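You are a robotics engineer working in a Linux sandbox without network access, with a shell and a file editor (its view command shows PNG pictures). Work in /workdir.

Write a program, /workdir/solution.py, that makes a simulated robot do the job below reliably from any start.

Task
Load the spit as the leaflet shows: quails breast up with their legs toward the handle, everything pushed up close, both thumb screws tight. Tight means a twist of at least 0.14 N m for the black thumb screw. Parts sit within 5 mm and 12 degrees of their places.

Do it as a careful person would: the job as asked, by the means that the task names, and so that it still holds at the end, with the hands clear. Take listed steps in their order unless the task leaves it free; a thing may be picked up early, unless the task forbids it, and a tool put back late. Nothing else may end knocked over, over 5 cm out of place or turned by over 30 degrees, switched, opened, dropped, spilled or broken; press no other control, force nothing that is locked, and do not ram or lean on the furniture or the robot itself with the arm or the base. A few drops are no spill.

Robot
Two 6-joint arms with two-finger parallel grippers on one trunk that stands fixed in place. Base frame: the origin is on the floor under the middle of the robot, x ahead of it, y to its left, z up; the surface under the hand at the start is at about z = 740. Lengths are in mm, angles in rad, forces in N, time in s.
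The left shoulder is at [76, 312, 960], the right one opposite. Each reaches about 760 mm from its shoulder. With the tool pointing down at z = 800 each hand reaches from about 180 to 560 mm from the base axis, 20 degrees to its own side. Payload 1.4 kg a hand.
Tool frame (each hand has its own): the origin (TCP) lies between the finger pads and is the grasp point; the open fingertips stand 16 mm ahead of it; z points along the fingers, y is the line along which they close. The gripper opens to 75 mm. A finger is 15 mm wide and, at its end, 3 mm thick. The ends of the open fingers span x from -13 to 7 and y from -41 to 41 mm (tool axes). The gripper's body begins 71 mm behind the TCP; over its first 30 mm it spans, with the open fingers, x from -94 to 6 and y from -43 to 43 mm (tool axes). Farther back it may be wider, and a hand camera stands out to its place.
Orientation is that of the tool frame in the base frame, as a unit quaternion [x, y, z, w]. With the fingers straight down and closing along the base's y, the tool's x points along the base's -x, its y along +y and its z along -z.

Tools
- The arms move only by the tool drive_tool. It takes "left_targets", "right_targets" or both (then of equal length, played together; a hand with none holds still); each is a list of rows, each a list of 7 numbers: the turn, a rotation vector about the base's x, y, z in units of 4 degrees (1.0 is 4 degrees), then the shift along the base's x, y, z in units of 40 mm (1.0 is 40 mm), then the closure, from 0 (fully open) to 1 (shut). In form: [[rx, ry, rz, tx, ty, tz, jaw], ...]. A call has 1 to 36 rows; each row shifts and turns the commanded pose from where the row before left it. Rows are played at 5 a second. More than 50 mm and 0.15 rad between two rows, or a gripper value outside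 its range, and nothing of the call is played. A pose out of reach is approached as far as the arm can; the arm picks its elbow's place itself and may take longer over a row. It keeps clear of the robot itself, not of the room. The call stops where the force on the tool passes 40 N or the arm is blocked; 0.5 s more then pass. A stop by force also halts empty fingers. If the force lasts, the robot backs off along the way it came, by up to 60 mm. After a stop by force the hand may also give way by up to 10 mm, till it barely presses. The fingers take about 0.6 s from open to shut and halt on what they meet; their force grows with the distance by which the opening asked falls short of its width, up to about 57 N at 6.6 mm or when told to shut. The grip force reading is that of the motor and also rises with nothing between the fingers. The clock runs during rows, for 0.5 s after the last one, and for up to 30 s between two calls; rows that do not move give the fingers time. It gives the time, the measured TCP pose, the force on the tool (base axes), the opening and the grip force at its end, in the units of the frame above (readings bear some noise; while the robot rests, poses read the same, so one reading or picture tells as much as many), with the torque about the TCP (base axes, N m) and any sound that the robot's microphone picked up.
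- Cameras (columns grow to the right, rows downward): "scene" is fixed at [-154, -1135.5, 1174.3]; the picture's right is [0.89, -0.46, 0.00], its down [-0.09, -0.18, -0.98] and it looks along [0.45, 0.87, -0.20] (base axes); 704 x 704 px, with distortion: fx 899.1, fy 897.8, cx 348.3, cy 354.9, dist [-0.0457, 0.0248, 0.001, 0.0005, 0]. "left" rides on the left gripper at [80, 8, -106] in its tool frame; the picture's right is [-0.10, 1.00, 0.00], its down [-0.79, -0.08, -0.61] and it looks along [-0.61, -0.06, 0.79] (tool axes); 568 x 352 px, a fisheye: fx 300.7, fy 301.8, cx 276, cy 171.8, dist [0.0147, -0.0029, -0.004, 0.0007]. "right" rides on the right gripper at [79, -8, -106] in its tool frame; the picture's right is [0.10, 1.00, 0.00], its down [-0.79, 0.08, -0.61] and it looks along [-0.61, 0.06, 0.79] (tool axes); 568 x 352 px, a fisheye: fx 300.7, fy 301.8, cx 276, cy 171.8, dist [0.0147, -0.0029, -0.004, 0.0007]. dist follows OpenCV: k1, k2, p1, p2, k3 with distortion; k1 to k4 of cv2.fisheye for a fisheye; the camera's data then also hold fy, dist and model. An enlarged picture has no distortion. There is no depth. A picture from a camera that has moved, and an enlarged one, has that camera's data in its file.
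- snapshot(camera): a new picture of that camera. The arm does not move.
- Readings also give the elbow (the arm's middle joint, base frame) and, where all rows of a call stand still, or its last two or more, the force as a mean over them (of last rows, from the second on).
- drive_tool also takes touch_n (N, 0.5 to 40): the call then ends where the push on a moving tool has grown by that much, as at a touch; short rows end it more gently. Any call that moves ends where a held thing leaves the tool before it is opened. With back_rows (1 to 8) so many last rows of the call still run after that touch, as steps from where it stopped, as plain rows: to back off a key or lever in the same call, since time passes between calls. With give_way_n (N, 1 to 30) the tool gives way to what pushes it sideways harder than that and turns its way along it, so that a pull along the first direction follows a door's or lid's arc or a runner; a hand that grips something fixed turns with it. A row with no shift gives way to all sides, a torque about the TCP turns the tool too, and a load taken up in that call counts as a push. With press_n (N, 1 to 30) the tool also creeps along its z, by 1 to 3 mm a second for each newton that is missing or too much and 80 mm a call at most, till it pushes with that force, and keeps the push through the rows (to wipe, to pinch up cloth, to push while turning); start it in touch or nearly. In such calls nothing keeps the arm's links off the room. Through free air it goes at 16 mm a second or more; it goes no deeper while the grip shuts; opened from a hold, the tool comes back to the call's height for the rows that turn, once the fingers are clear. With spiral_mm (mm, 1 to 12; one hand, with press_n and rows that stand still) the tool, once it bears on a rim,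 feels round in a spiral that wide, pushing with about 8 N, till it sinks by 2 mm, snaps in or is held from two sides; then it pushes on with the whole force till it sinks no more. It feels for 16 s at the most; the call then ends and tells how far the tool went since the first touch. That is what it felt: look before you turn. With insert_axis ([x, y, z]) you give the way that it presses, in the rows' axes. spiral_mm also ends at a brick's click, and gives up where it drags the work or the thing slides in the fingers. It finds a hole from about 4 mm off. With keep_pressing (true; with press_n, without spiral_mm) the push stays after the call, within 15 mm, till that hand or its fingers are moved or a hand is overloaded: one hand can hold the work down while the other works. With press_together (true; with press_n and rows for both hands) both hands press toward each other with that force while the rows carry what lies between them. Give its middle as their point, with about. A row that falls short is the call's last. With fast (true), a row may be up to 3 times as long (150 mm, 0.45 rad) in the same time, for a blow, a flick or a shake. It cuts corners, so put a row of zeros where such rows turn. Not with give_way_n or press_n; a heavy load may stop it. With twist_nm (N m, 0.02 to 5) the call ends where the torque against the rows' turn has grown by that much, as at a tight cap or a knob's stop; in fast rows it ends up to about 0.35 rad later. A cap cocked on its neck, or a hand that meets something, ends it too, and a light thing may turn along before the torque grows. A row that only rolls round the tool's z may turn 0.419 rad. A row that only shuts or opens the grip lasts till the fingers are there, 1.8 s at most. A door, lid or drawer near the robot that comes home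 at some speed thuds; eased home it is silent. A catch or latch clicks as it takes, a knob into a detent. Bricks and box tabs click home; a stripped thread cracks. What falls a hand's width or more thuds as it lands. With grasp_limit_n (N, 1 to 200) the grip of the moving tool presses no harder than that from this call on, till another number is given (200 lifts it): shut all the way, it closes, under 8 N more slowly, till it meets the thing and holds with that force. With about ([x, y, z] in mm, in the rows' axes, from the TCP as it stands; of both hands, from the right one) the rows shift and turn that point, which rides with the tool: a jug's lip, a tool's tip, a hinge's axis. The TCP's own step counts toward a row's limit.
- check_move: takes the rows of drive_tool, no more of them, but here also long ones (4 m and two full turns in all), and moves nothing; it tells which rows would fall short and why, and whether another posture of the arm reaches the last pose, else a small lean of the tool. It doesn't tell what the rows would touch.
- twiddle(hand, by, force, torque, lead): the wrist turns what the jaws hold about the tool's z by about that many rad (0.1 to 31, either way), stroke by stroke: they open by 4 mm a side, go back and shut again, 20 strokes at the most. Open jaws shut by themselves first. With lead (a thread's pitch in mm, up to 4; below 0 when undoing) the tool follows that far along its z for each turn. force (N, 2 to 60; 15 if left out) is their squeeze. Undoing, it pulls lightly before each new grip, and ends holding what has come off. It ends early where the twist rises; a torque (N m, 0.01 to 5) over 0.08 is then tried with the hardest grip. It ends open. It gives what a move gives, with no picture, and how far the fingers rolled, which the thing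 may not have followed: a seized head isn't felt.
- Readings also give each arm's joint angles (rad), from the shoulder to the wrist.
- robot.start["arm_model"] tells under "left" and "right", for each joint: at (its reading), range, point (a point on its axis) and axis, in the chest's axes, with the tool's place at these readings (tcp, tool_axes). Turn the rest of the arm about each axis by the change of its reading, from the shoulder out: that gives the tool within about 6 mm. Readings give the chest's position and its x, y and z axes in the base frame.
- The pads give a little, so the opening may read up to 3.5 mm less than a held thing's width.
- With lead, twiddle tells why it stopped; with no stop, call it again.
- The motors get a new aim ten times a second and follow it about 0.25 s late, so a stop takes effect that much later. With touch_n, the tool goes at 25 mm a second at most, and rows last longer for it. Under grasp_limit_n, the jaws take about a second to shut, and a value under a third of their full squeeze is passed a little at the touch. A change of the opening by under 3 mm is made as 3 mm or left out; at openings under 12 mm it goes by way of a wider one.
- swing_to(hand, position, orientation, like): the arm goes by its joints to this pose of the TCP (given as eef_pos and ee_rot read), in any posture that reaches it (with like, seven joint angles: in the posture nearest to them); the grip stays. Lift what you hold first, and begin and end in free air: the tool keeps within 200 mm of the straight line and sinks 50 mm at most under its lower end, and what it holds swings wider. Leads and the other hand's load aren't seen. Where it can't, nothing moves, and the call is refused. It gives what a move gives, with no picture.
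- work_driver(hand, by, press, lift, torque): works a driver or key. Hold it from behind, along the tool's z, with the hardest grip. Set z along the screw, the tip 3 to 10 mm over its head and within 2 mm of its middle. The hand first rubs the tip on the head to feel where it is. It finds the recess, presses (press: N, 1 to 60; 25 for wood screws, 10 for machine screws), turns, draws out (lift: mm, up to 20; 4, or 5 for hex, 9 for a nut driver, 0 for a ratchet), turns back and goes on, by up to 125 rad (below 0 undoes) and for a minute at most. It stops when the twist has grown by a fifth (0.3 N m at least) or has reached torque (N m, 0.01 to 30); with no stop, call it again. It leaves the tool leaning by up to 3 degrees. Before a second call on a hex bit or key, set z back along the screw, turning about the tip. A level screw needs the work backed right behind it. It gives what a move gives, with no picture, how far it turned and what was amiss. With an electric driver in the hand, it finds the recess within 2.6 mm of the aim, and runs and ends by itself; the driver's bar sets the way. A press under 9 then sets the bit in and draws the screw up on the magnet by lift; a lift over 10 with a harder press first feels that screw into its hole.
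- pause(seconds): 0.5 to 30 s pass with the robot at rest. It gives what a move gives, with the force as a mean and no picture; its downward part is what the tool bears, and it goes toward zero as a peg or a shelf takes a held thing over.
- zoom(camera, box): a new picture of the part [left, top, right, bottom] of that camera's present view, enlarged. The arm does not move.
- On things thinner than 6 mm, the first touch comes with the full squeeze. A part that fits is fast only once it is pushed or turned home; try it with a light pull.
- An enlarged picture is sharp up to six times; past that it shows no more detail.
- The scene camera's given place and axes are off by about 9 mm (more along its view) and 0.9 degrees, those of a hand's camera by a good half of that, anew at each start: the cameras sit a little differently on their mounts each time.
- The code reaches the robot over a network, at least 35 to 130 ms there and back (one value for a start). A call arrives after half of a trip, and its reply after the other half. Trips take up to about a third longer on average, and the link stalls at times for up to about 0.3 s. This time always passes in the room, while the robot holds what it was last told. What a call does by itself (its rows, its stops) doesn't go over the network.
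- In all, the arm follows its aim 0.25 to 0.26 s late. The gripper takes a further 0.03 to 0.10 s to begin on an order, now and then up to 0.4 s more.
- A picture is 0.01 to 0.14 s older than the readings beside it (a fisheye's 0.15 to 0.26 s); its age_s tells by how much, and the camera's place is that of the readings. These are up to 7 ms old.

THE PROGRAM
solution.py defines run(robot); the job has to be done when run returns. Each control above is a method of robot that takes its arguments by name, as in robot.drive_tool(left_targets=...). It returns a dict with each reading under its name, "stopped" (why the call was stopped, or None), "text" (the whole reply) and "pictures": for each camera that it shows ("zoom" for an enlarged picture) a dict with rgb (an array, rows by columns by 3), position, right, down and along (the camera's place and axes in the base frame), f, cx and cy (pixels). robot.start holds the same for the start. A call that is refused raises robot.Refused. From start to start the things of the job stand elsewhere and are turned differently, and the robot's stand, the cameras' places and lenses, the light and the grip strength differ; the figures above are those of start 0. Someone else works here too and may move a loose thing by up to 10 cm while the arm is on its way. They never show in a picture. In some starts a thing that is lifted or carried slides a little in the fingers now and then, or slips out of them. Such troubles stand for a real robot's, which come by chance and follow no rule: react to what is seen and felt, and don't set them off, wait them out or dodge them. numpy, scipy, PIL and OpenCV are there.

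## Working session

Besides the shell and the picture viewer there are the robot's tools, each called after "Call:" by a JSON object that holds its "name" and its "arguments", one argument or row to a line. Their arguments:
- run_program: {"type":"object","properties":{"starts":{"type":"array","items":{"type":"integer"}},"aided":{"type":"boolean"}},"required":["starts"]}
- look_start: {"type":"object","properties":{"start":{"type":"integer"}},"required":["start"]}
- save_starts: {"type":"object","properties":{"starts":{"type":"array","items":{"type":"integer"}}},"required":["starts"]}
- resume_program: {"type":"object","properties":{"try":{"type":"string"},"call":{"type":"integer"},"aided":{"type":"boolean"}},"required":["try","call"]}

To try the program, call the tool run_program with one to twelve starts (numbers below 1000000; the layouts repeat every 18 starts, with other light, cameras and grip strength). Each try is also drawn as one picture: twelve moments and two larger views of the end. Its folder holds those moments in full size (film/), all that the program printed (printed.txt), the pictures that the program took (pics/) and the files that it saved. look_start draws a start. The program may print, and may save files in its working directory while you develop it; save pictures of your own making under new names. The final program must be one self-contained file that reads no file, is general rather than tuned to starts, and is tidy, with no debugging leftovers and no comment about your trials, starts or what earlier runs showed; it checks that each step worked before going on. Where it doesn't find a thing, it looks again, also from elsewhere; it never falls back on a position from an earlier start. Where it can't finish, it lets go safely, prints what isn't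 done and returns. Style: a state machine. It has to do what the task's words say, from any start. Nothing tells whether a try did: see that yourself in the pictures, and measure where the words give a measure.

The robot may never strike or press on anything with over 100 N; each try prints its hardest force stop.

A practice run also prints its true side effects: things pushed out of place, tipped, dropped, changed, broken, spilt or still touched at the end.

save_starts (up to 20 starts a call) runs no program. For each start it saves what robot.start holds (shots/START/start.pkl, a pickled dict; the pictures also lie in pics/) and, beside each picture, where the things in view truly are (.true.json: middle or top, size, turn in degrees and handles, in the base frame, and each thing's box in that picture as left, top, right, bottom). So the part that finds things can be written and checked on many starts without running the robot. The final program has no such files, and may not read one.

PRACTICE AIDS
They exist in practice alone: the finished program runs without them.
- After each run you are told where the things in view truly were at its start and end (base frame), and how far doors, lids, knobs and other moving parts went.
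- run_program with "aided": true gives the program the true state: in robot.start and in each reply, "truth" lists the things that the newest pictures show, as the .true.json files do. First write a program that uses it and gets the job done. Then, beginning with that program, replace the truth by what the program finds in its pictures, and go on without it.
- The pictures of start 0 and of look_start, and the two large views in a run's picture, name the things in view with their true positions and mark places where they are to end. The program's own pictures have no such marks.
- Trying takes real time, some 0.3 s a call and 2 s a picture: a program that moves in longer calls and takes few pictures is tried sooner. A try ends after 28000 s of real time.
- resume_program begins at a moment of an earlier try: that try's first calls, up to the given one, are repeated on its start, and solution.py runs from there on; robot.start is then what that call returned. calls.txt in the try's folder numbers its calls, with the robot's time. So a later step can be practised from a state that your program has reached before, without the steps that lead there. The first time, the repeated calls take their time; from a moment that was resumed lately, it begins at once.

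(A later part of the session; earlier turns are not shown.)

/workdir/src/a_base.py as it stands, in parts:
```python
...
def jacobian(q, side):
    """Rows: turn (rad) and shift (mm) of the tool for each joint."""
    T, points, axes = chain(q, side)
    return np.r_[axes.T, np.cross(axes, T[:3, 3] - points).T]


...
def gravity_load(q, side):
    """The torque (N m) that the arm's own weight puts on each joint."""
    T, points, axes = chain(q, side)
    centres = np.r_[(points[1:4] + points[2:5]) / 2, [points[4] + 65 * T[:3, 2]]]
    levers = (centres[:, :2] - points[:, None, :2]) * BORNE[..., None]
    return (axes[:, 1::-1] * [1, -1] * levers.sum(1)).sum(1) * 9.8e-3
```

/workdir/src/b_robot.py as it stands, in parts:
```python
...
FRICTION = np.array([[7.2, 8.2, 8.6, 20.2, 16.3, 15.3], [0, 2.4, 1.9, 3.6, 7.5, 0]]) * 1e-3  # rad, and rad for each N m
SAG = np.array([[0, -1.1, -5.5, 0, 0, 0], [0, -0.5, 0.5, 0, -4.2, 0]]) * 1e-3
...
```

```bash
cd /workdir && cat > t40.py <<'E'
from dev import *
def data(run):
    rows=[]
    for l in open(run+'/lag.txt'):
        w=l.split()
        if w[2]!='0': continue
        b,m,a,way,g,q,st=np.array(w[5:47],float).reshape(7,6); side=int(w[1])
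        rows.append((int(w[0]),side,int(w[3]),m-b,way,a-m,gravity_load(q,side),q,w[47]))
    return rows
if __name__=='__main__':
  for run in sorted(glob.glob('runs/047_start*')):
    R=data(run)
    for side in (1,-1):
        out=[]
        for j in range(6):
            X=np.array([(r[4][j],r[6][j],r[5][j]) for r in R if r[1]==side and r[3][j]*r[4][j]>.004])
            w,L,y=X.T; y=y-SAG[0,j]-SAG[1,j]*L; F=w*(FRICTION[0,j]+FRICTION[1,j]*np.abs(L))
            A=np.c_[F,np.ones(len(F))]; c=np.linalg.lstsq(A,y,rcond=None)[0]
            B=np.c_[w,w*np.abs(L),L,np.ones(len(F))]; d=np.linalg.lstsq(B,y,rcond=None)[0]
            out.append('%.2f%+3.0f (%.1f %.1f)'%(c[0],c[1]*1e3,1.48*np.median(np.abs(y-A@c))*1e3,1.48*np.median(np.abs(y-B@d))*1e3))
        print(run[-3:],'%2d'%side,' | '.join(out))
E
timeout 200 python3 t40.py
```

```text
t10  1 0.75 -1 (4.0 4.0) | 0.99 +4 (3.8 3.8) | 1.06-10 (8.3 8.1) | 0.99 +7 (8.4 8.7) | 1.10 -3 (5.4 5.0) | 1.10 -5 (8.0 8.0)
t10 -1 0.94 -6 (4.2 4.2) | 0.89 -4 (9.6 4.4) | 0.79 +9 (13.0 12.2) | 0.73 -6 (7.0 7.1) | 1.14 -2 (2.4 2.9) | 1.21 -3 (3.7 3.7)
t11  1 0.75 -0 (2.8 2.8) | 1.00 -1 (6.7 5.6) | 0.98 +2 (9.7 9.4) | 1.02 +3 (9.2 10.6) | 1.03 -0 (4.0 4.4) | 1.09 -2 (4.3 4.3)
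t11 -1 0.89 -1 (2.4 2.4) | 1.04 -1 (4.7 4.8) | 0.98 +0 (7.9 7.9) | 0.93 -4 (8.0 7.9) | 0.96 -1 (3.4 3.3) | 0.88 -0 (3.4 3.4)
t14  1 1.20 -0 (2.8 2.8) | 0.94 -2 (4.3 4.1) | 0.81 +3 (8.2 8.3) | 0.94 -2 (7.6 7.3) | 0.90 +0 (3.7 3.9) | 0.84 -0 (3.6 3.6)
t14 -1 0.87 -2 (3.6 3.6) | 0.95 -2 (6.3 4.5) | 1.03 +2 (7.0 6.7) | 0.78 -6 (8.6 6.4) | 1.23 -1 (3.0 2.6) | 1.00 -2 (3.4 3.4)
t16  1 1.05 +0 (3.1 3.1) | 0.97 -2 (5.1 5.5) | 0.99 +3 (7.1 7.3) | 0.72 -1 (7.7 7.7) | 0.83 +1 (3.7 3.5) | 0.88 -0 (4.5 4.5)
t16 -1 0.91 +1 (2.8 2.8) | 0.89 -5 (7.4 7.6) | 0.86 +4 (11.1 10.8) | 0.92 -2 (9.2 8.7) | 0.94 -1 (3.6 3.8) | 0.94 +1 (5.0 5.0)
t18  1 0.91 -0 (2.3 2.3) | 0.96 -1 (4.0 3.8) | 0.95 +2 (6.0 6.0) | 0.95 -2 (6.3 6.2) | 1.07 -1 (3.7 4.0) | 1.04 -1 (4.9 4.9)
t18 -1 0.69 -2 (3.0 3.0) | 1.09 +6 (6.9 6.7) | 1.01 -7 (7.5 7.2) | 1.11 +3 (10.5 10.2) | 0.97 -1 (2.8 2.9) | 0.84 -1 (3.3 3.3)
t27  1 1.04 -1 (2.6 2.6) | 0.99 -5 (5.4 4.1) | 0.85 +6 (9.9 10.0) | 0.97 +1 (5.7 5.9) | 1.04 -1 (2.8 2.4) | 0.93 -3 (4.2 4.2)
t27 -1 1.02 -1 (3.8 3.8) | 1.05 +9 (5.3 5.0) | 1.15-13 (8.7 7.8) | 1.19 +1 (7.3 7.5) | 1.07 -2 (3.6 3.5) | 1.12 -0 (4.0 4.0)
rt3  1 1.14 +0 (2.9 2.9) | 1.02 +9 (8.9 7.7) | 1.05-10 (14.3 12.6) | 0.91 +2 (8.0 8.0) | 1.09 +2 (4.4 4.5) | 0.88 +1 (4.1 4.1)
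rt3 -1 0.74 +2 (2.8 2.8) | 1.01 -2 (5.8 5.5) | 0.99 -4 (7.9 7.6) | 0.76 +3 (6.5 6.7) | 1.03 -0 (2.9 2.9) | 0.87 +0 (3.2 3.2)
rt5  1 0.94 +1 (2.2 2.2) | 0.89 +0 (4.7 4.9) | 0.86 -4 (7.8 8.2) | 0.95 +6 (6.9 7.4) | 0.85 +0 (3.9 3.9) | 0.96 +1 (4.1 4.1)
rt5 -1 0.97 -0 (3.1 3.1) | 0.99 +4 (5.7 6.0) | 1.11 -9 (8.8 8.4) | 1.06 +4 (6.8 6.7) | 0.79 -4 (5.6 4.4) | 1.10 -2 (4.2 4.2)
rt6  1 1.24 -1 (2.6 2.6) | 0.98 -1 (4.0 4.0) | 0.95 +0 (6.8 6.5) | 1.02 +5 (6.5 8.1) | 1.07 -3 (5.8 5.8) | 1.24 -2 (6.5 6.5)
rt6 -1 1.00 -5 (4.1 4.1) | 0.91 -4 (6.2 3.9) | 0.89 +3 (7.0 7.2) | 1.13 -3 (7.2 6.5) | 0.98 -1 (2.7 2.7) | 1.17 -2 (2.6 2.6)
rt8  1 0.97 +0 (2.9 2.9) | 1.02 -1 (5.1 5.0) | 1.01 +2 (7.9 7.8) | 1.00 -2 (7.2 7.1) | 0.96 +0 (3.6 3.5) | 1.11 -1 (5.0 5.0)
rt8 -1 1.16 -1 (2.6 2.6) | 1.01 -1 (5.7 5.7) | 0.95 +1 (9.4 9.3) | 1.13 -1 (7.7 8.2) | 0.94 +0 (2.9 2.9) | 1.08 +0 (4.5 4.5)
```

```bash
cd /workdir && cat > t41.py <<'E'
from t40 import *
for st in sys.argv[1:]:
    run='runs/047_start'+st; R=data(run)
    sw=[int(l.split()[0]) for l in open(run+'/calls.txt') if 'swing' in l]; print(run,'swings',sw)
    for side in (1,-1):
        X=[]
        for r in R:
            if r[1]==side and (r[3]*r[4]>.004).all():
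                res=r[5]-SAG[0]-SAG[1]*r[6]-r[4]*(FRICTION[0]+FRICTION[1]*np.abs(r[6]))
                X.append(np.r_[r[0],jacobian(r[7],side)@res*[57.3,57.3,57.3,1,1,1]])
        X=np.array(X)
        print(side,' '.join('%d[%.0f %.0f %.0f]'%tuple(np.median(c,0)[[0,4,5,6]]) for c in np.array_split(X,min(14,len(X)//8))),np.median(X[-20:],0)[1:4])
E
timeout 200 python3 t41.py 3 27 10 5 8
```

```text
runs/047_start3 swings [1, 2, 323, 324]
1 117[-0 0 -0] 201[-0 -0 -0] 331[-0 0 -1] 414[0 1 -1] 506[1 0 -0] 635[2 0 -1] 782[1 2 -1] 942[1 -0 -1] 1127[2 -1 -1] 1275[2 -2 -1] 1436[2 -1 -1] 1802[1 -1 -3] 1991[3 -1 -3] 2084[3 -2 -1] [0.1 0.2 0.1]
-1 159[1 -1 0] 297[0 -1 -0] 488[-1 1 -0] 739[1 1 0] 835[-0 1 -0] 944[1 2 0] 1123[1 0 0] 1215[2 -1 0] 1298[1 -0 1] 1382[1 0 1] 1480[-0 1 2] 1548[1 1 2] 1710[-0 1 2] 1772[-0 1 2] [-0.1 -0.1  0.2]
runs/047_start27 swings [1, 2]
1 121[-0 0 0] 162[0 1 0] 213[-0 0 1] 415[-1 -0 3] 545[-1 1 2] 754[-1 1 1] 924[-2 1 1] [ 0.   0.1 -0.2]
-1 141[1 0 -0] 242[0 -0 0] 285[1 0 -0] 541[2 1 -0] 656[3 -0 1] 854[2 0 0] 998[3 1 0] 1114[3 0 -1] 1207[2 0 -1] 1336[3 -0 -1] 1482[3 0 -2] 1627[3 -1 -3] 1764[3 -0 -2] 1950[2 -0 -3] [ 0.2 -0.  -0.2]
runs/047_start10 swings [1, 2]
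1 121[0 0 -1] 190[1 -0 -0] 240[2 -1 1] 315[2 1 -0] 339[3 -0 0] 399[2 -0 0] 520[2 -0 -1] 597[2 -0 0] 658[3 -0 1] 719[3 0 1] 779[3 -0 1] 837[3 0 1] [ 0.  -0.  -0.4]
-1 141[0 -1 -0] 376[0 -2 -0] 493[-1 -3 -0] 596[-1 -4 -1] 727[-1 -3 -1] 836[-0 -4 1] [-0.1  0.1 -0.4]
runs/047_start5 swings [1, 2, 1289, 1305, 1311, 1324, 1518, 1524, 1543]
1 105[-1 0 1] 144[0 0 0] 258[-0 0 -0] 321[1 -0 0] 377[-2 0 -3] 464[0 -1 -0] 548[-1 -1 1] 626[-0 -1 1] 755[1 -0 1] 910[-0 -0 1] 1139[-0 -0 1] 1279[-0 0 2] 1321[0 0 -0] [-0.1 -0.1  0.1]
-1 151[0 -1 0] 260[1 -1 1] 413[0 -1 0] 566[1 -0 1] 685[3 0 1] 776[2 1 -0] 823[2 -0 0] 936[3 1 1] 1010[4 -0 0] 1065[3 -0 0] 1379[1 -0 0] 1429[1 -1 1] 1480[1 0 1] 1528[-0 -1 -0] [-0.2 -0.2  0.2]
runs/047_start8 swings [1, 2, 397, 406, 755, 930, 1548, 1563, 1577, 1583, 1596, 1663, 1677, 1686, 1695, 1709, 1717, 1731, 1979, 1985, 1993, 2055, 2062, 2125, 2139, 2145, 2160, 2172, 2184, 2190, 2199, 2206, 2216, 2227, 2234, 2247, 2258]
1 114[1 -0 0] 195[1 1 -1] 275[0 2 -1] 334[-0 2 -0] 478[-0 0 0] 591[-1 -0 -0] 745[0 -0 -0] 892[-0 -1 -0] 1009[-0 0 0] 1180[-1 -0 0] 1371[-1 -1 -0] 1571[-1 0 -0] 1656[0 0 0] 1756[-0 -1 0] [ 0. -0.  0.]
-1 206[-0 1 0] 403[-0 -0 0] 579[1 0 -1] 765[0 0 0] 931[0 -0 0] 1249[1 1 1] 1357[-0 -1 0] 1873[-0 1 -0] 1956[0 1 -0] 2042[0 -1 0] 2113[-0 -1 0] 2191[-0 -1 -1] 2251[-1 0 -1] 2310[0 -1 0] [-0.1  0.1 -0. ]
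```

```bash
cd /workdir && ls && wc -l src/*.py && cat build.sh && cat exp9.py
```

```text
L
LG
__pycache__
build.sh
dev.py
e.py
ed1.py
ed2.py
ed3.py
ed4.py
ed5.py
ed6.py
ed7.py
ed8.py
ed9.py
exp10.py
exp5.py
exp6.py
exp7.py
exp8.py
exp9.py
exp_common.py
layouts.py
lg.py
lib.py
lint.py
m1.txt
m2.py
m2.txt
mj.py
mock.py
mont.py
mp.py
o1.txt
o2.txt
old
pics
q1.py
q2.py
q3.py
q4.py
q5.py
q6.py
q7.py
qb.py
qe.py
qm.py
qm2.py
qm3.py
qo.py
qt.py
qt2.py
qt3.py
qt4.py
qt5.py
qt6.py
qv.py
rodcases.pkl
runs
screw_dev.py
shots
show_truth.py
skills_dev.py
solution.py
src
start0
state
surveys
t1.py
t10.py
t11.py
t12.py
t13.py
t14.py
t15.py
t16.py
t17.py
t18.py
t19.py
t2.py
t20.py
t21.py
t22.py
t23.py
t24.py
t25.py
t26.py
t27.py
t3.py
t30.py
t31.py
t32.py
t33.py
t34.py
t35.py
t36.py
t37.py
t38.py
t39.py
t4.py
t40.py
t41.py
t5.py
t5m.py
t6.py
t7.py
t8.py
t9.py
tv.py
v
   170 src/a_base.py
   389 src/b_robot.py
   153 src/c_calib.py
   167 src/d_shapes.py
   138 src/e_fit.py
   176 src/f_world.py
   163 src/g_parts.py
   187 src/h_plans.py
   155 src/i_hands.py
   274 src/j_scan.py
   354 src/k_rod.py
   146 src/l_screws.py
   339 src/m_job.py
  2811 total
#!/bin/bash
# lib.py = library + development helpers; solution.py = that + an experiment file
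cd /workdir; cat src/[a-z]_*.py exp_common.py > lib.py; cat lib.py $1 > solution.py; python3 -m py_compile solution.py

STOP_AT=None; MAX_TROUBLES=12; SHORT=[]; LIMIT=7000
def shorten():
    global LEAFLET_STEPS
    log('SHORT'); del LEAFLET_STEPS[2:7]
    LEAFLET_STEPS[2]=LEAFLET_STEPS[2]._replace(entry=0)
    def push(self):
        if len(self.loaded)==2: return 'inspect'
        self.push_home(self.part,self.step,self.flip,min(5*self.count("push the part home",6),25)); return 'inspect'
    def inspect(self,old=Job.inspect):
        if len(self.loaded)<2: return old(self)
        self.measure_on_rod(self.loaded[2:]+[self.part]); self.loaded.append(self.part); return 'fetch'
    Job.push,Job.inspect=push,inspect
def run(robot):
    spy(); robot,saved=restore(robot)
    job,state=saved or (Job(robot),'survey')
    if not saved: job.short=any(norm(np.subtract(robot.start['left_eef_pos'],p))<.3 for p in SHORT)
    if job.short: shorten()
    troubles=0; T0=time.time()
    try:
      while state and state!=STOP_AT:
        t0=time.time(); log('STATE',state,job.step.name if job.step else 'screw')
        state=job.enter(state); troubles+=state=='recover'
        if state not in('find_parts','finish',None): checkpoint(robot,'%s (%.0fs)'%(state,time.time()-t0),(job,state))
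        if troubles>MAX_TROUBLES or time.time()-T0>LIMIT: print('cut off'); break
    except Exception: print(traceback.format_exc()[-500:]); log(traceback.format_exc())
    finally: log('SPENT %.0f'%(time.time()-T0),time.process_time(),dict(SPENT)); print('loaded',len(job.loaded),'screws',len(job.screws))
```

```bash
cd /workdir && cat src/a_base.py src/b_robot.py
```

```text
"""Loads a quail spit with a two-armed robot, as the leaflet shows."""
import collections
import contextlib
import copy
import functools
import heapq
import itertools

import cv2
import numpy as np
from scipy.linalg import block_diag
from scipy.sparse.csgraph import dijkstra
from scipy.spatial.transform import Rotation

# ---------------------------------------------------------------------------
# Geometry helpers (mm, rad; poses are 4 x 4 matrices)
# ---------------------------------------------------------------------------
EX, EY, EZ = np.eye(3)
deg = np.radians


def turn(vector):
    return cv2.Rodrigues(np.asarray(vector, float))[0]


def turn_vector(matrix):
    return Rotation.from_matrix(matrix).as_rotvec()


def pose(rotation=None, position=(0, 0, 0)):
    T = np.eye(4)
    if rotation is not None:
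        T[:3, :3] = rotation
    T[:3, 3] = position
    return T


def inverse(T):
    return pose(T[:3, :3].T, -T[:3, :3].T @ T[:3, 3])


def apply(T, points):
    return np.asarray(points, float) @ T[:3, :3].T + T[:3, 3]


def shifted(T, shift):
    return pose(T[:3, :3], T[:3, 3] + shift)


def turned(T, vector, about):
    """T turned by a rotation vector about a point, both in the base frame."""
    R = turn(vector)
    return pose(R @ T[:3, :3], about + R @ (T[:3, 3] - about))


def difference(A, B):
    """Rotation vector and shift that lead from pose B to pose A."""
    return np.r_[turn_vector(A[:3, :3] @ B[:3, :3].T), A[:3, 3] - B[:3, 3]]


def between(A, B, share):
    d = difference(B, A) * share
    return pose(turn(d[:3]) @ A[:3, :3], A[:3, 3] + d[3:])


def unit(v):
    v = np.asarray(v, float)
    return v / np.maximum(np.linalg.norm(v, axis=-1, keepdims=True), 1e-12)


def norm(v):
    return np.linalg.norm(v, axis=-1)


def skew(v):
    return np.cross(np.eye(3), v[..., None, :])


def axes_from(y, z):
    """Rotation with the given z axis and its y axis as near as can be to y."""
    z = unit(z)
    x = unit(np.cross(y, z))
    return np.c_[x, np.cross(z, x), z]


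class Trouble(Exception):
    """A step did not work out."""


class Missing(Trouble):
    """A part is not where it was thought to be."""


class Stuck(Exception):
    """There is no point in trying on."""


# ---------------------------------------------------------------------------
# Arm kinematics (side: +1 left, -1 right)
# ---------------------------------------------------------------------------
JOINT_LOW = np.array([-2.583, -1.536, 0.035, -1.536, 0.035, -2.059])
JOINT_HIGH = np.array([3.019, 2.059, 3.054, 1.536, 3.107, 2.059])
UPPER_ARM, FOREARM, ELBOW_BEND, WRIST_LINK = 264.0, 252.24, 0.2402, 74.1
WRIST_TO_TCP = np.array([44.0, 0.0, 166.3])
BORNE = np.array([1.2, 1.0, 0.45, 0.95]) * (np.arange(4) >= np.array([[4], [0], [1], [2], [3], [4]]))  # kg on each joint


def shoulder(side):
    return np.array([60.0, 300.0 * side, 960.0])


def chain(q, side):
    """Tool pose, and a point on each joint's axis with that axis."""
    out = np.array([np.cos(q[0]), -side * np.sin(q[0]), 0.0])
    across = np.array([-out[1], out[0], 0.0])

    def link(angle):
        return out * np.sin(angle) + EZ * np.cos(angle)

    pitch = q[1] + q[2] + q[3]
    p0 = shoulder(side)
    p1 = p0 + 20 * out
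    p2 = p1 + UPPER_ARM * link(q[1])
    p3 = p2 + FOREARM * link(q[1] + q[2] - ELBOW_BEND)
    p4 = p3 + WRIST_LINK * link(pitch)
    swing = link(pitch - np.pi / 2)
    R = np.array([-swing, across, link(pitch)]).T
    R = turn(swing * side * (q[4] - np.pi / 2)) @ R @ turn(-side * q[5] * EZ)
    axes = np.array([-side * EZ, across, across, across, side * swing, -side * R[:, 2]])
    return pose(R, p4 + R @ WRIST_TO_TCP), np.array([p0, p1, p2, p3, p4, p4]), axes


def forward(q, side):
    return chain(q, side)[0]


def jacobian(q, side):
    """Rows: turn (rad) and shift (mm) of the tool for each joint."""
    T, points, axes = chain(q, side)
    return np.r_[axes.T, np.cross(axes, T[:3, 3] - points).T]


def solve_joints(T, side):
    """Joint angles for a tool pose, or None beyond the arm's length."""
    R = T[:3, :3]
    wrist = T[:3, 3] - R @ WRIST_TO_TCP - shoulder(side)
    heading = np.arctan2(wrist[1], wrist[0])
    out = np.array([np.cos(heading), np.sin(heading), 0.0])
    z = R[:, 2]
    pitch = np.arctan2(z @ out, z[2]) % (2 * np.pi)
    swing = EZ * np.sin(pitch) - out * np.cos(pitch)
    u = wrist @ out - 20 - WRIST_LINK * np.sin(pitch)
    v = wrist[2] - WRIST_LINK * np.cos(pitch)
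    c = (u * u + v * v - UPPER_ARM ** 2 - FOREARM ** 2) / (2 * UPPER_ARM * FOREARM)
    if abs(c) > 1:
        return None
    elbow = np.arccos(c)
    lean = np.arctan2(u, v) - np.arctan2(FOREARM * np.sin(elbow), UPPER_ARM + FOREARM * c)
    sideways = np.clip(z[1] * out[0] - z[0] * out[1], -1, 1)
    return np.array([-side * heading, lean, elbow + ELBOW_BEND, pitch - lean - elbow - ELBOW_BEND,
                     np.pi / 2 + side * np.arcsin(sideways),
                     -side * np.arctan2(swing @ R[:, 1], -swing @ R[:, 0])])


def gravity_load(q, side):
    """The torque (N m) that the arm's own weight puts on each joint."""
    T, points, axes = chain(q, side)
    centres = np.r_[(points[1:4] + points[2:5]) / 2, [points[4] + 65 * T[:3, 2]]]
    levers = (centres[:, :2] - points[:, None, :2]) * BORNE[..., None]
    return (axes[:, 1::-1] * [1, -1] * levers.sum(1)).sum(1) * 9.8e-3

# ---------------------------------------------------------------------------
# Cameras
# ---------------------------------------------------------------------------
class View:
    """A picture with the calibrated pose of its camera."""

    def __init__(self, picture, T):
        self.rgb = picture["rgb"]
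        self.T = T
        self.focal = np.array([picture["f"], picture.get("fy", picture["f"])], float)
        self.centre = np.array([picture["cx"], picture["cy"]], float)
        self.dist = picture["dist"] if picture.get("model") == "fisheye" else None
        self.size = np.array(self.rgb.shape[1::-1])
        self.blind = np.zeros(self.rgb.shape[:2], bool)
        self.screens = []

    @property
    def eye(self):
        return self.T[:3, 3]

    def scale(self, point):
        """Pixels to a millimetre at a point."""
        return self.focal[0] / norm(point - self.eye)

    def slopes(self, blur):
        """Change of log brightness over one blur width: along columns and rows, for each colour."""
        return self._slopes(2 ** (round(2 * np.log2(blur)) / 2))

    @functools.lru_cache(maxsize=10)
    def _slopes(self, blur):
        smooth = cv2.GaussianBlur(np.log(self.rgb.astype(np.float32) + 25), (0, 0), blur)
        return np.concatenate([cv2.Sobel(smooth, -1, *way, ksize=1, scale=blur / 2) for way in ((1, 0), (0, 1))], 2)

    def _fisheye(self, angle):
        return 1 + sum(k * angle ** (2 * i + 2) for i, k in enumerate(self.dist))

    def project(self, points):
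        local = (np.asarray(points, float) - self.eye) @ self.T[:3, :3]
        if self.dist is None:
            scale = 1 / np.maximum(local[..., 2], 1e-3)
        else:
            radius = np.maximum(norm(local[..., :2]), 1e-9)
            angle = np.minimum(np.arctan2(radius, local[..., 2]), 1.5)
            scale = angle * self._fisheye(angle) / radius
        return local[..., :2] * scale[..., None] * self.focal + self.centre

    def local_rays(self, pixels):
        xy = (np.asarray(pixels, float) - self.centre) / self.focal
        if self.dist is None:
            return unit(np.concatenate([xy, np.ones_like(xy[..., :1])], -1))
        radius = angle = np.maximum(norm(xy), 1e-9)
        for _ in range(5):
            angle = radius / self._fisheye(angle)
        return np.concatenate([xy * (np.sin(angle) / radius)[..., None], np.cos(angle)[..., None]], -1)

    def cover(self, things, above=0.0, border=1.2):
        """Marks the part of the picture that things take up as blind, but for pieces that are not above a height."""
        mask = self.blind.astype(np.uint8)
        for thing in things:
            for corners in thing.shape.pieces:
                corners = apply(thing.T, corners)
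                if ((corners - self.eye) @ self.T[:3, 2]).min() > 10 and corners[:, 2].max() > above:
                    hull = cv2.convexHull(np.clip(self.project(corners), -9000, 9000).astype(np.int32))
                    cv2.fillConvexPoly(mask, hull, 1)
                    cv2.polylines(mask, [hull], True, 1, 1 + int(2 * border * self.scale(thing.place)))
        self.blind = mask > 0

    def shows(self, pixels, border=2):
        """Which pixels lie in the picture and are not hidden by the hand."""
        inside = ((pixels >= border) & (pixels < self.size - 1 - border)).all(-1)
        index = np.where(inside[..., None], np.rint(pixels), 0).astype(int)
        return inside & ~self.blind[index[..., 1], index[..., 0]]


def camera_pose(picture):
    axes = np.array([picture["right"], picture["down"], picture["along"]], float).T
    return pose(Rotation.from_matrix(axes).as_matrix(), picture["position"])


# ---------------------------------------------------------------------------
# Arms: soft joints with friction and backlash, driven through Cartesian rows
# ---------------------------------------------------------------------------
FRICTION = np.array([[7.2, 8.2, 8.6, 20.2, 16.3, 15.3], [0, 2.4, 1.9, 3.6, 7.5, 0]]) * 1e-3  # rad, and rad for each N m
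SAG = np.array([[0, -1.1, -5.5, 0, 0, 0], [0, -0.5, 0.5, 0, -4.2, 0]]) * 1e-3
BACKLASH = deg([0.19, 0.07, 0.0, 0.04, 0.09, 0.08])
STIFFNESS = np.array([75.0, 75.0, 75.0, 10.0, 10.0, 10.0])
GIVE = deg([0.0, 0.07, 0.045, 0.5, 0.55, 0.0])
WORKING_POSTURE = np.array([0.0, 0.3, 1.8, 1.04, np.pi / 2, 0.0])
FULL_OPENING = 75.0


class Arm:
    """One arm. Its poses and joint angles are the true ones, after calibration."""

    def __init__(self, robot, name, side):
        self.robot, self.name, self.side, self.partner = robot, name, side, None
        self.motors = np.delete(robot.start["arm_model"][name]["at"], 2)
        self.command = forward(self.motors, side)
        self.aim = self.motors.copy()
        self.wide_picture = robot.start["pictures"][name]
        self.nominal_mount = inverse(self.command) @ camera_pose(self.wide_picture)
        self.set_calibration(np.zeros(19))
        self.play = np.zeros(6)
        self.own_lag, self.recent_lag = np.zeros((2, 6)), np.zeros(6)
        self.way, self.taut, self.strain = np.zeros(6), np.zeros(6), np.zeros(6)
        self.opening = self.width = FULL_OPENING
        self.stopped, self.in_step, self.rested = None, False, False
        self.held, self.grasp, self.held_width, self.taken_at = None, None, 0.0, None

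    def set_calibration(self, values):
        """Six joint offsets, the camera's mount, the shoulder's turn, the tool's shift and the amount of backlash."""
        self.calibration, self.offsets, self.slack = values, values[:6], 1 + values[18]
        self.mount = self.nominal_mount @ pose(turn(values[6:9]), values[9:12])
        self.base = turned(np.eye(4), values[12:15], shoulder(self.side))
        exact, offset = (forward(WORKING_POSTURE + share * self.offsets, self.side)[:3, 3] for share in (0, 1))
        self.shift = exact - offset + values[15:18]

    def shift_at(self, q):
        """The tool's shift makes up for the joint offsets in the working posture; it fades as the arm stretches."""
        bend = (q[2] - ELBOW_BEND) / 2
        x, y, z = self.shift
        lengthwise = np.sin(q[1] + bend) * (x * np.cos(q[0]) - y * self.side * np.sin(q[0])) + z * np.cos(q[1] + bend)
        return self.shift * min(1, 36 * np.sin(bend) / max(abs(lengthwise), 1e-6))

    def joints_for(self, motors, play):
        q = motors + self.offsets + play * self.slack
        return q + GIVE * gravity_load(q, self.side)

    def motors_for(self, q):
        return q - self.offsets - GIVE * gravity_load(q - GIVE * gravity_load(q, self.side), self.side)

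    def tool_at(self, q):
        return self.base @ shifted(forward(q, self.side), self.shift_at(q))

    @property
    def q(self):
        return self.joints_for(self.motors, self.play)

    @property
    def tool(self):
        return self.tool_at(self.q)

    @property
    def held_pose(self):
        return self.tool @ inverse(self.grasp)

    def reach(self, T, margin=0.07):
        """Joint angles for a tool pose, or None if a joint would be near its end."""
        T, shift = inverse(self.base) @ T, 0.3 * self.shift
        for _ in range(6):
            q = solve_joints(shifted(T, -shift), self.side)
            if q is None:
                return None
            used, shift = shift, self.shift_at(q)
            if norm(shift - used) < 0.1:
                break
        if q[2] < ELBOW_BEND + 0.22 + 2 * margin:
            return None
        motors = q - self.offsets
        return q if min((motors - JOINT_LOW).min(), (JOINT_HIGH - motors).min()) > margin else None

    # -- readings
    def read(self, reply):
        motors = np.delete(reply[self.name + "_joint angles"], 2)
        self.play = np.clip(self.play - (motors - self.motors), -BACKLASH, BACKLASH)
        self.motors = motors
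        self.width, self.stopped, self.rested = reply[self.name + "_width"], reply["stopped"], False

    def rest(self):
        """The joints creep on for a moment after a move, and pictures lag."""
        if not self.rested:
            self.read(self.robot.pause(seconds=0.5))
            self.rested = True

    def lose_aim(self, reason):
        """After a stop the robot aims at where the arm stands; that is known only roughly until the next swing."""
        self.stopped, self.in_step = reason, False
        self.aim, self.taut, self.strain = self.motors.copy(), np.zeros(6), np.zeros(6)
        self.command = forward(self.aim, self.side)

    def regain_aim(self):
        """Gives the robot an absolute aim, so that its rows count from a known pose again."""
        self.aim, self.taut = np.clip(self.motors, JOINT_LOW + 0.03, JOINT_HIGH - 0.03), np.zeros(6)
        self.command = forward(self.aim, self.side)
        try:
            self.read(self.robot.swing_to(hand=self.name, position=self.command[:3, 3].tolist(),
                                          orientation=Rotation.from_matrix(self.command[:3, :3]).as_quat().tolist(),
                                          like=np.insert(self.aim, 2, 0).tolist()))
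            self.in_step = True
        except self.robot.Refused:
            pass

    def snapshot(self):
        self.rest()
        return self._view(self.robot.snapshot(camera=self.name)["pictures"][self.name])

    def zoom(self, point, size):
        """Enlarged picture of about so many mm round a point."""
        self.rest()
        wide = View(self.wide_picture, self.tool @ self.mount)
        half = np.clip(wide.focal[0] * size / 2 / norm(point - wide.eye), 40, wide.size[1] / 2 - 1)
        middle = np.clip(wide.project(point), half, wide.size - half - 0.01)
        box = [float(v) for v in np.r_[middle - half, middle + half]]
        return self._view(self.robot.zoom(camera=self.name, box=box)["pictures"]["zoom"])

    def _view(self, picture):
        view = View(picture, self.tool @ self.mount)
        view.cover(hand_at(self.tool, self.width))
        return view

    # -- rows
    def lag_at(self, q, way):
        """How far each joint stays behind its aim when it comes to q, going its way (+1 or -1)."""
        load = gravity_load(q, self.side)
        own = np.where(way > 0, *self.own_lag) * np.abs(way)
        return SAG[0] + SAG[1] * load + way * (FRICTION[0] + FRICTION[1] * np.abs(load)) + own

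    def aims_along(self, path, load=None):
        """Motor aims that make the joints follow a path in spite of their friction and backlash.

        load is the torque (N m) and force (N) that the tool is to exert by the end of the path."""
        aims = []
        previous = start = self.q
        lead = self.aim - self.strain - self.motors - self.play * self.slack
        first_strain, self.strain = self.strain, np.zeros(6)
        if load is not None:
            self.strain = jacobian(path[-1], self.side).T @ (load * [1, 1, 1, 1e-3, 1e-3, 1e-3]) / STIFFNESS
        for i, q in enumerate(path):
            moves = np.abs(q - previous) > 0.0011
            self.way = np.where(moves, np.sign(q - previous), self.way)
            self.taut = np.where((self.way == self.taut) & (np.abs(q - start) < 0.15), self.taut, 0)
            lag = self.lag_at(q, self.way) + self.recent_lag * np.exp(-norm(q - start)) - 0.002 * self.way * (self.taut == 0)
            lead = np.where(moves, lag + self.way * BACKLASH * self.slack, lead)
            previous = np.where(moves, q, previous)
            strain = first_strain + (self.strain - first_strain) * (i + 1) / len(path)
            aims.append(self.motors_for(previous) + lead + strain)
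        return aims

    def rows_to(self, aims, openings):
        """Rows of drive_tool that lead through the motor aims."""
        rows = []
        for aim, opening in zip(aims, openings):
            aim = np.clip(aim, JOINT_LOW + 0.01, JOINT_HIGH - 0.01)
            aim[2] = max(aim[2], ELBOW_BEND + 0.12)
            size = difference(forward(aim, self.side), self.command)
            count = int(max(norm(size[:3]) / 0.135, norm(size[3:]) / 45)) + 1
            for share in np.arange(1, count + 1) / count:
                T = forward(self.aim + (aim - self.aim) * share, self.side)
                step = difference(T, self.command)
                closure = float(np.clip(1 - opening / FULL_OPENING, 0, 1))
                rows.append([*map(float, step[:3] / deg(4)), *map(float, step[3:] / 40), closure])
                self.command = T
            self.aim, self.opening = aim, opening
        return rows

    def learn_lag(self, before):
        """Notes how far each joint stays behind its aim after a move in free air."""
        step = self.motors - before
        self.recent_lag *= np.exp(-norm(step))
        surprise = np.clip(self.aim - self.motors - self.lag_at(self.q, self.way) - self.recent_lag, -0.02, 0.02)
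        moved = step * self.way > 0.001
        stuck = ~moved & (surprise * self.way > -0.002) & (self.way != 0)
        self.own_lag += 0.08 * surprise * moved * [self.way > 0, self.way < 0]
        self.recent_lag += 0.6 * surprise * moved + (surprise + 0.0005 * self.way) * stuck
        self.own_lag, self.recent_lag = np.clip(self.own_lag, -0.012, 0.012), np.clip(self.recent_lag, -0.022, 0.022)
        self.taut = np.where(moved | stuck, self.way, self.taut)

    # -- paths
    def joint_path(self, goal, start=None):
        start = self.q if start is None else start
        marks = [forward(start + (goal - start) * s, self.side) for s in np.linspace(0, 1, 5)]
        steps = np.array([difference(b, a) for a, b in zip(marks, marks[1:])])
        rows = max(norm(steps[:, :3]).sum() / 0.12, norm(steps[:, 3:]).sum() / 39, np.abs(goal - start).max() / 0.15)
        return [start + (goal - start) * s for s in eased(rows)]

    def straight_path(self, goal, step=12.0, start=None):
        start = self.tool if start is None else start
        d = difference(goal, start)
        rows = max(norm(d[3:]) / step, norm(d[:3]) * 200 / step)
        path = [self.reach(between(start, goal, s), 0.02) for s in eased(rows)]
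        path = list(itertools.dropwhile(lambda q: q is None, path))
        if not path or any(q is None for q in path):
            raise Trouble("a straight move leaves the reach of the %s arm" % self.name)
        return path

    # -- moves
    def follow(self, path, load=None, opening=None, **options):
        opening = self.opening if opening is None else opening
        before = self.motors
        aims = self.aims_along(path, load)
        drive({self: self.rows_to(aims + aims[-1:], itertools.repeat(opening))}, **options)
        if load is None and not self.stopped:
            self.learn_lag(before)
        if self.held and self.stopped:
            self.read(self.robot.pause(seconds=1.0) | {"stopped": self.stopped})
        if self.held and self.width < 0.6 * self.held_width:
            thing, self.held = self.held, None
            thing.put(self.held_pose)
            raise Missing("the %s has slipped out of the %s hand" % (thing.name, self.name))

    def settle(self, goal, tolerance=1.0, tries=6, loose=()):
        """Works the tool onto a pose, moving as few joints as will do, since each one sticks and slips.

        Along the directions in loose the place matters little. Returns the miss that is left."""
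        weights = np.diag([90.0, 90.0, 90.0, 1.0, 1.0, 1.0])
        for direction in loose:
            weights[3:, 3:] -= 0.75 * np.outer(direction, direction)
        for attempt in range(tries + 1):
            miss = weights @ difference(goal, self.tool)
            if norm(miss) < tolerance or attempt == tries:
                return norm(miss)
            q, options = self.q, []
            effects = weights @ jacobian(q, self.side)
            for chosen in itertools.product((0, 1), repeat=6):
                step = np.linalg.lstsq(effects * chosen, miss, rcond=1e-6)[0]
                step /= max(1, np.abs(step).max() / 0.09, -step[2] / max(q[2] - ELBOW_BEND - 0.22, 1e-3))
                scatter = np.where(np.sign(step) == self.taut, 0.0018, 0.003) + np.maximum(0.004 - np.abs(step), 0)
                options.append((norm(miss - effects @ step) ** 2 + ((effects * chosen * scatter) ** 2).sum(), step))
            self.follow([q + min(options[1:], key=lambda option: option[0])[1]])

    def glide(self, goal, step=12.0, **options):
        self.follow(self.straight_path(goal, step), **options)

    def slide(self, start, direction, distance, limit, step=10.0, free=0.0):
        """Moves the tool along a line from the pose start, pushing with at most limit N. Returns how far it got.

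        Up to the distance free nothing is expected in the way."""
        force, stuck = 0.0, False
        done = (self.tool[:3, 3] - start[:3, 3]) @ direction
        while done < distance - 1.2:
            ahead = min(done + (3 if stuck else np.clip(free - done, step, 70 if self.held else 40)), distance)
            unloaded = ahead <= free and force < 1 and not self.held
            self.follow(self.straight_path(shifted(start, ahead * direction), np.clip((ahead - done) / 3, 5, 20)),
                        load=None if unloaded else np.r_[0, 0, 0, force * direction])
            before, done = done, (self.tool[:3, 3] - start[:3, 3]) @ direction
            stuck = done - before < 0.3 * (ahead - before)
            if not self.in_step:
                self.regain_aim()
                break
            if stuck and force >= limit:
                break
            force = np.clip(force + (0.5 * limit if stuck else 0.15 * (ahead - done)), 0, limit)
        if force > 1:
            self.follow([self.q], load=np.zeros(6))
        return done

    def relax(self):
        """Takes the strain out of the joints, so that the hand stays put when it lets go."""
        self.strain, self.taut = np.zeros(6), np.zeros(6)
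        drive({self: self.rows_to([self.motors + self.lag_at(self.q, np.zeros(6))], [self.opening])})

    def glide_toward(self, goal, step=8.0, **options):
        """Moves the tool as far toward a pose as the arm can reach."""
        for share in np.linspace(1, 0.1, 10):
            if self.reach(between(self.tool, goal, share), 0.03) is not None:
                return self.glide(between(self.tool, goal, share), step, **options)

    def withdraw(self, shift):
        self.glide_toward(shifted(self.tool, shift))

    def set_fingers(self, opening, **options):
        drive({self: self.rows_to([self.aim], [opening])}, **options)


def eased(rows):
    """Shares of a way, one for each row, that start and end gently."""
    count = int(np.ceil(rows)) + (2 if rows > 2 else 0)
    speed = np.minimum(1, np.minimum(np.arange(1, count + 1), np.arange(count, 0, -1) - 0.4) / 2.2)
    return np.cumsum(speed) / speed.sum() if count > 1 else np.ones(1)


def drive(rows_of, **options):
    """Plays rows for one arm or both. A stop of one resets the aim of both."""
    count = max(map(len, rows_of.values()))
    padded = {arm: rows + [[0.0] * 6 + rows[-1][6:]] * (count - len(rows)) for arm, rows in rows_of.items()}
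    robot = next(iter(rows_of)).robot
    for first in range(0, count, 36):
        reply = robot.drive_tool(**{arm.name + "_targets": rows[first:first + 36] for arm, rows in padded.items()},
                                 **options)
        for arm in rows_of:
            arm.read(reply)
        if reply["stopped"] or any("out of reach" in key for key in reply):
            for either in (arm, arm.partner):
                either.read(reply)
                either.lose_aim(reply["stopped"] or "out of reach")
            break
    return reply
```

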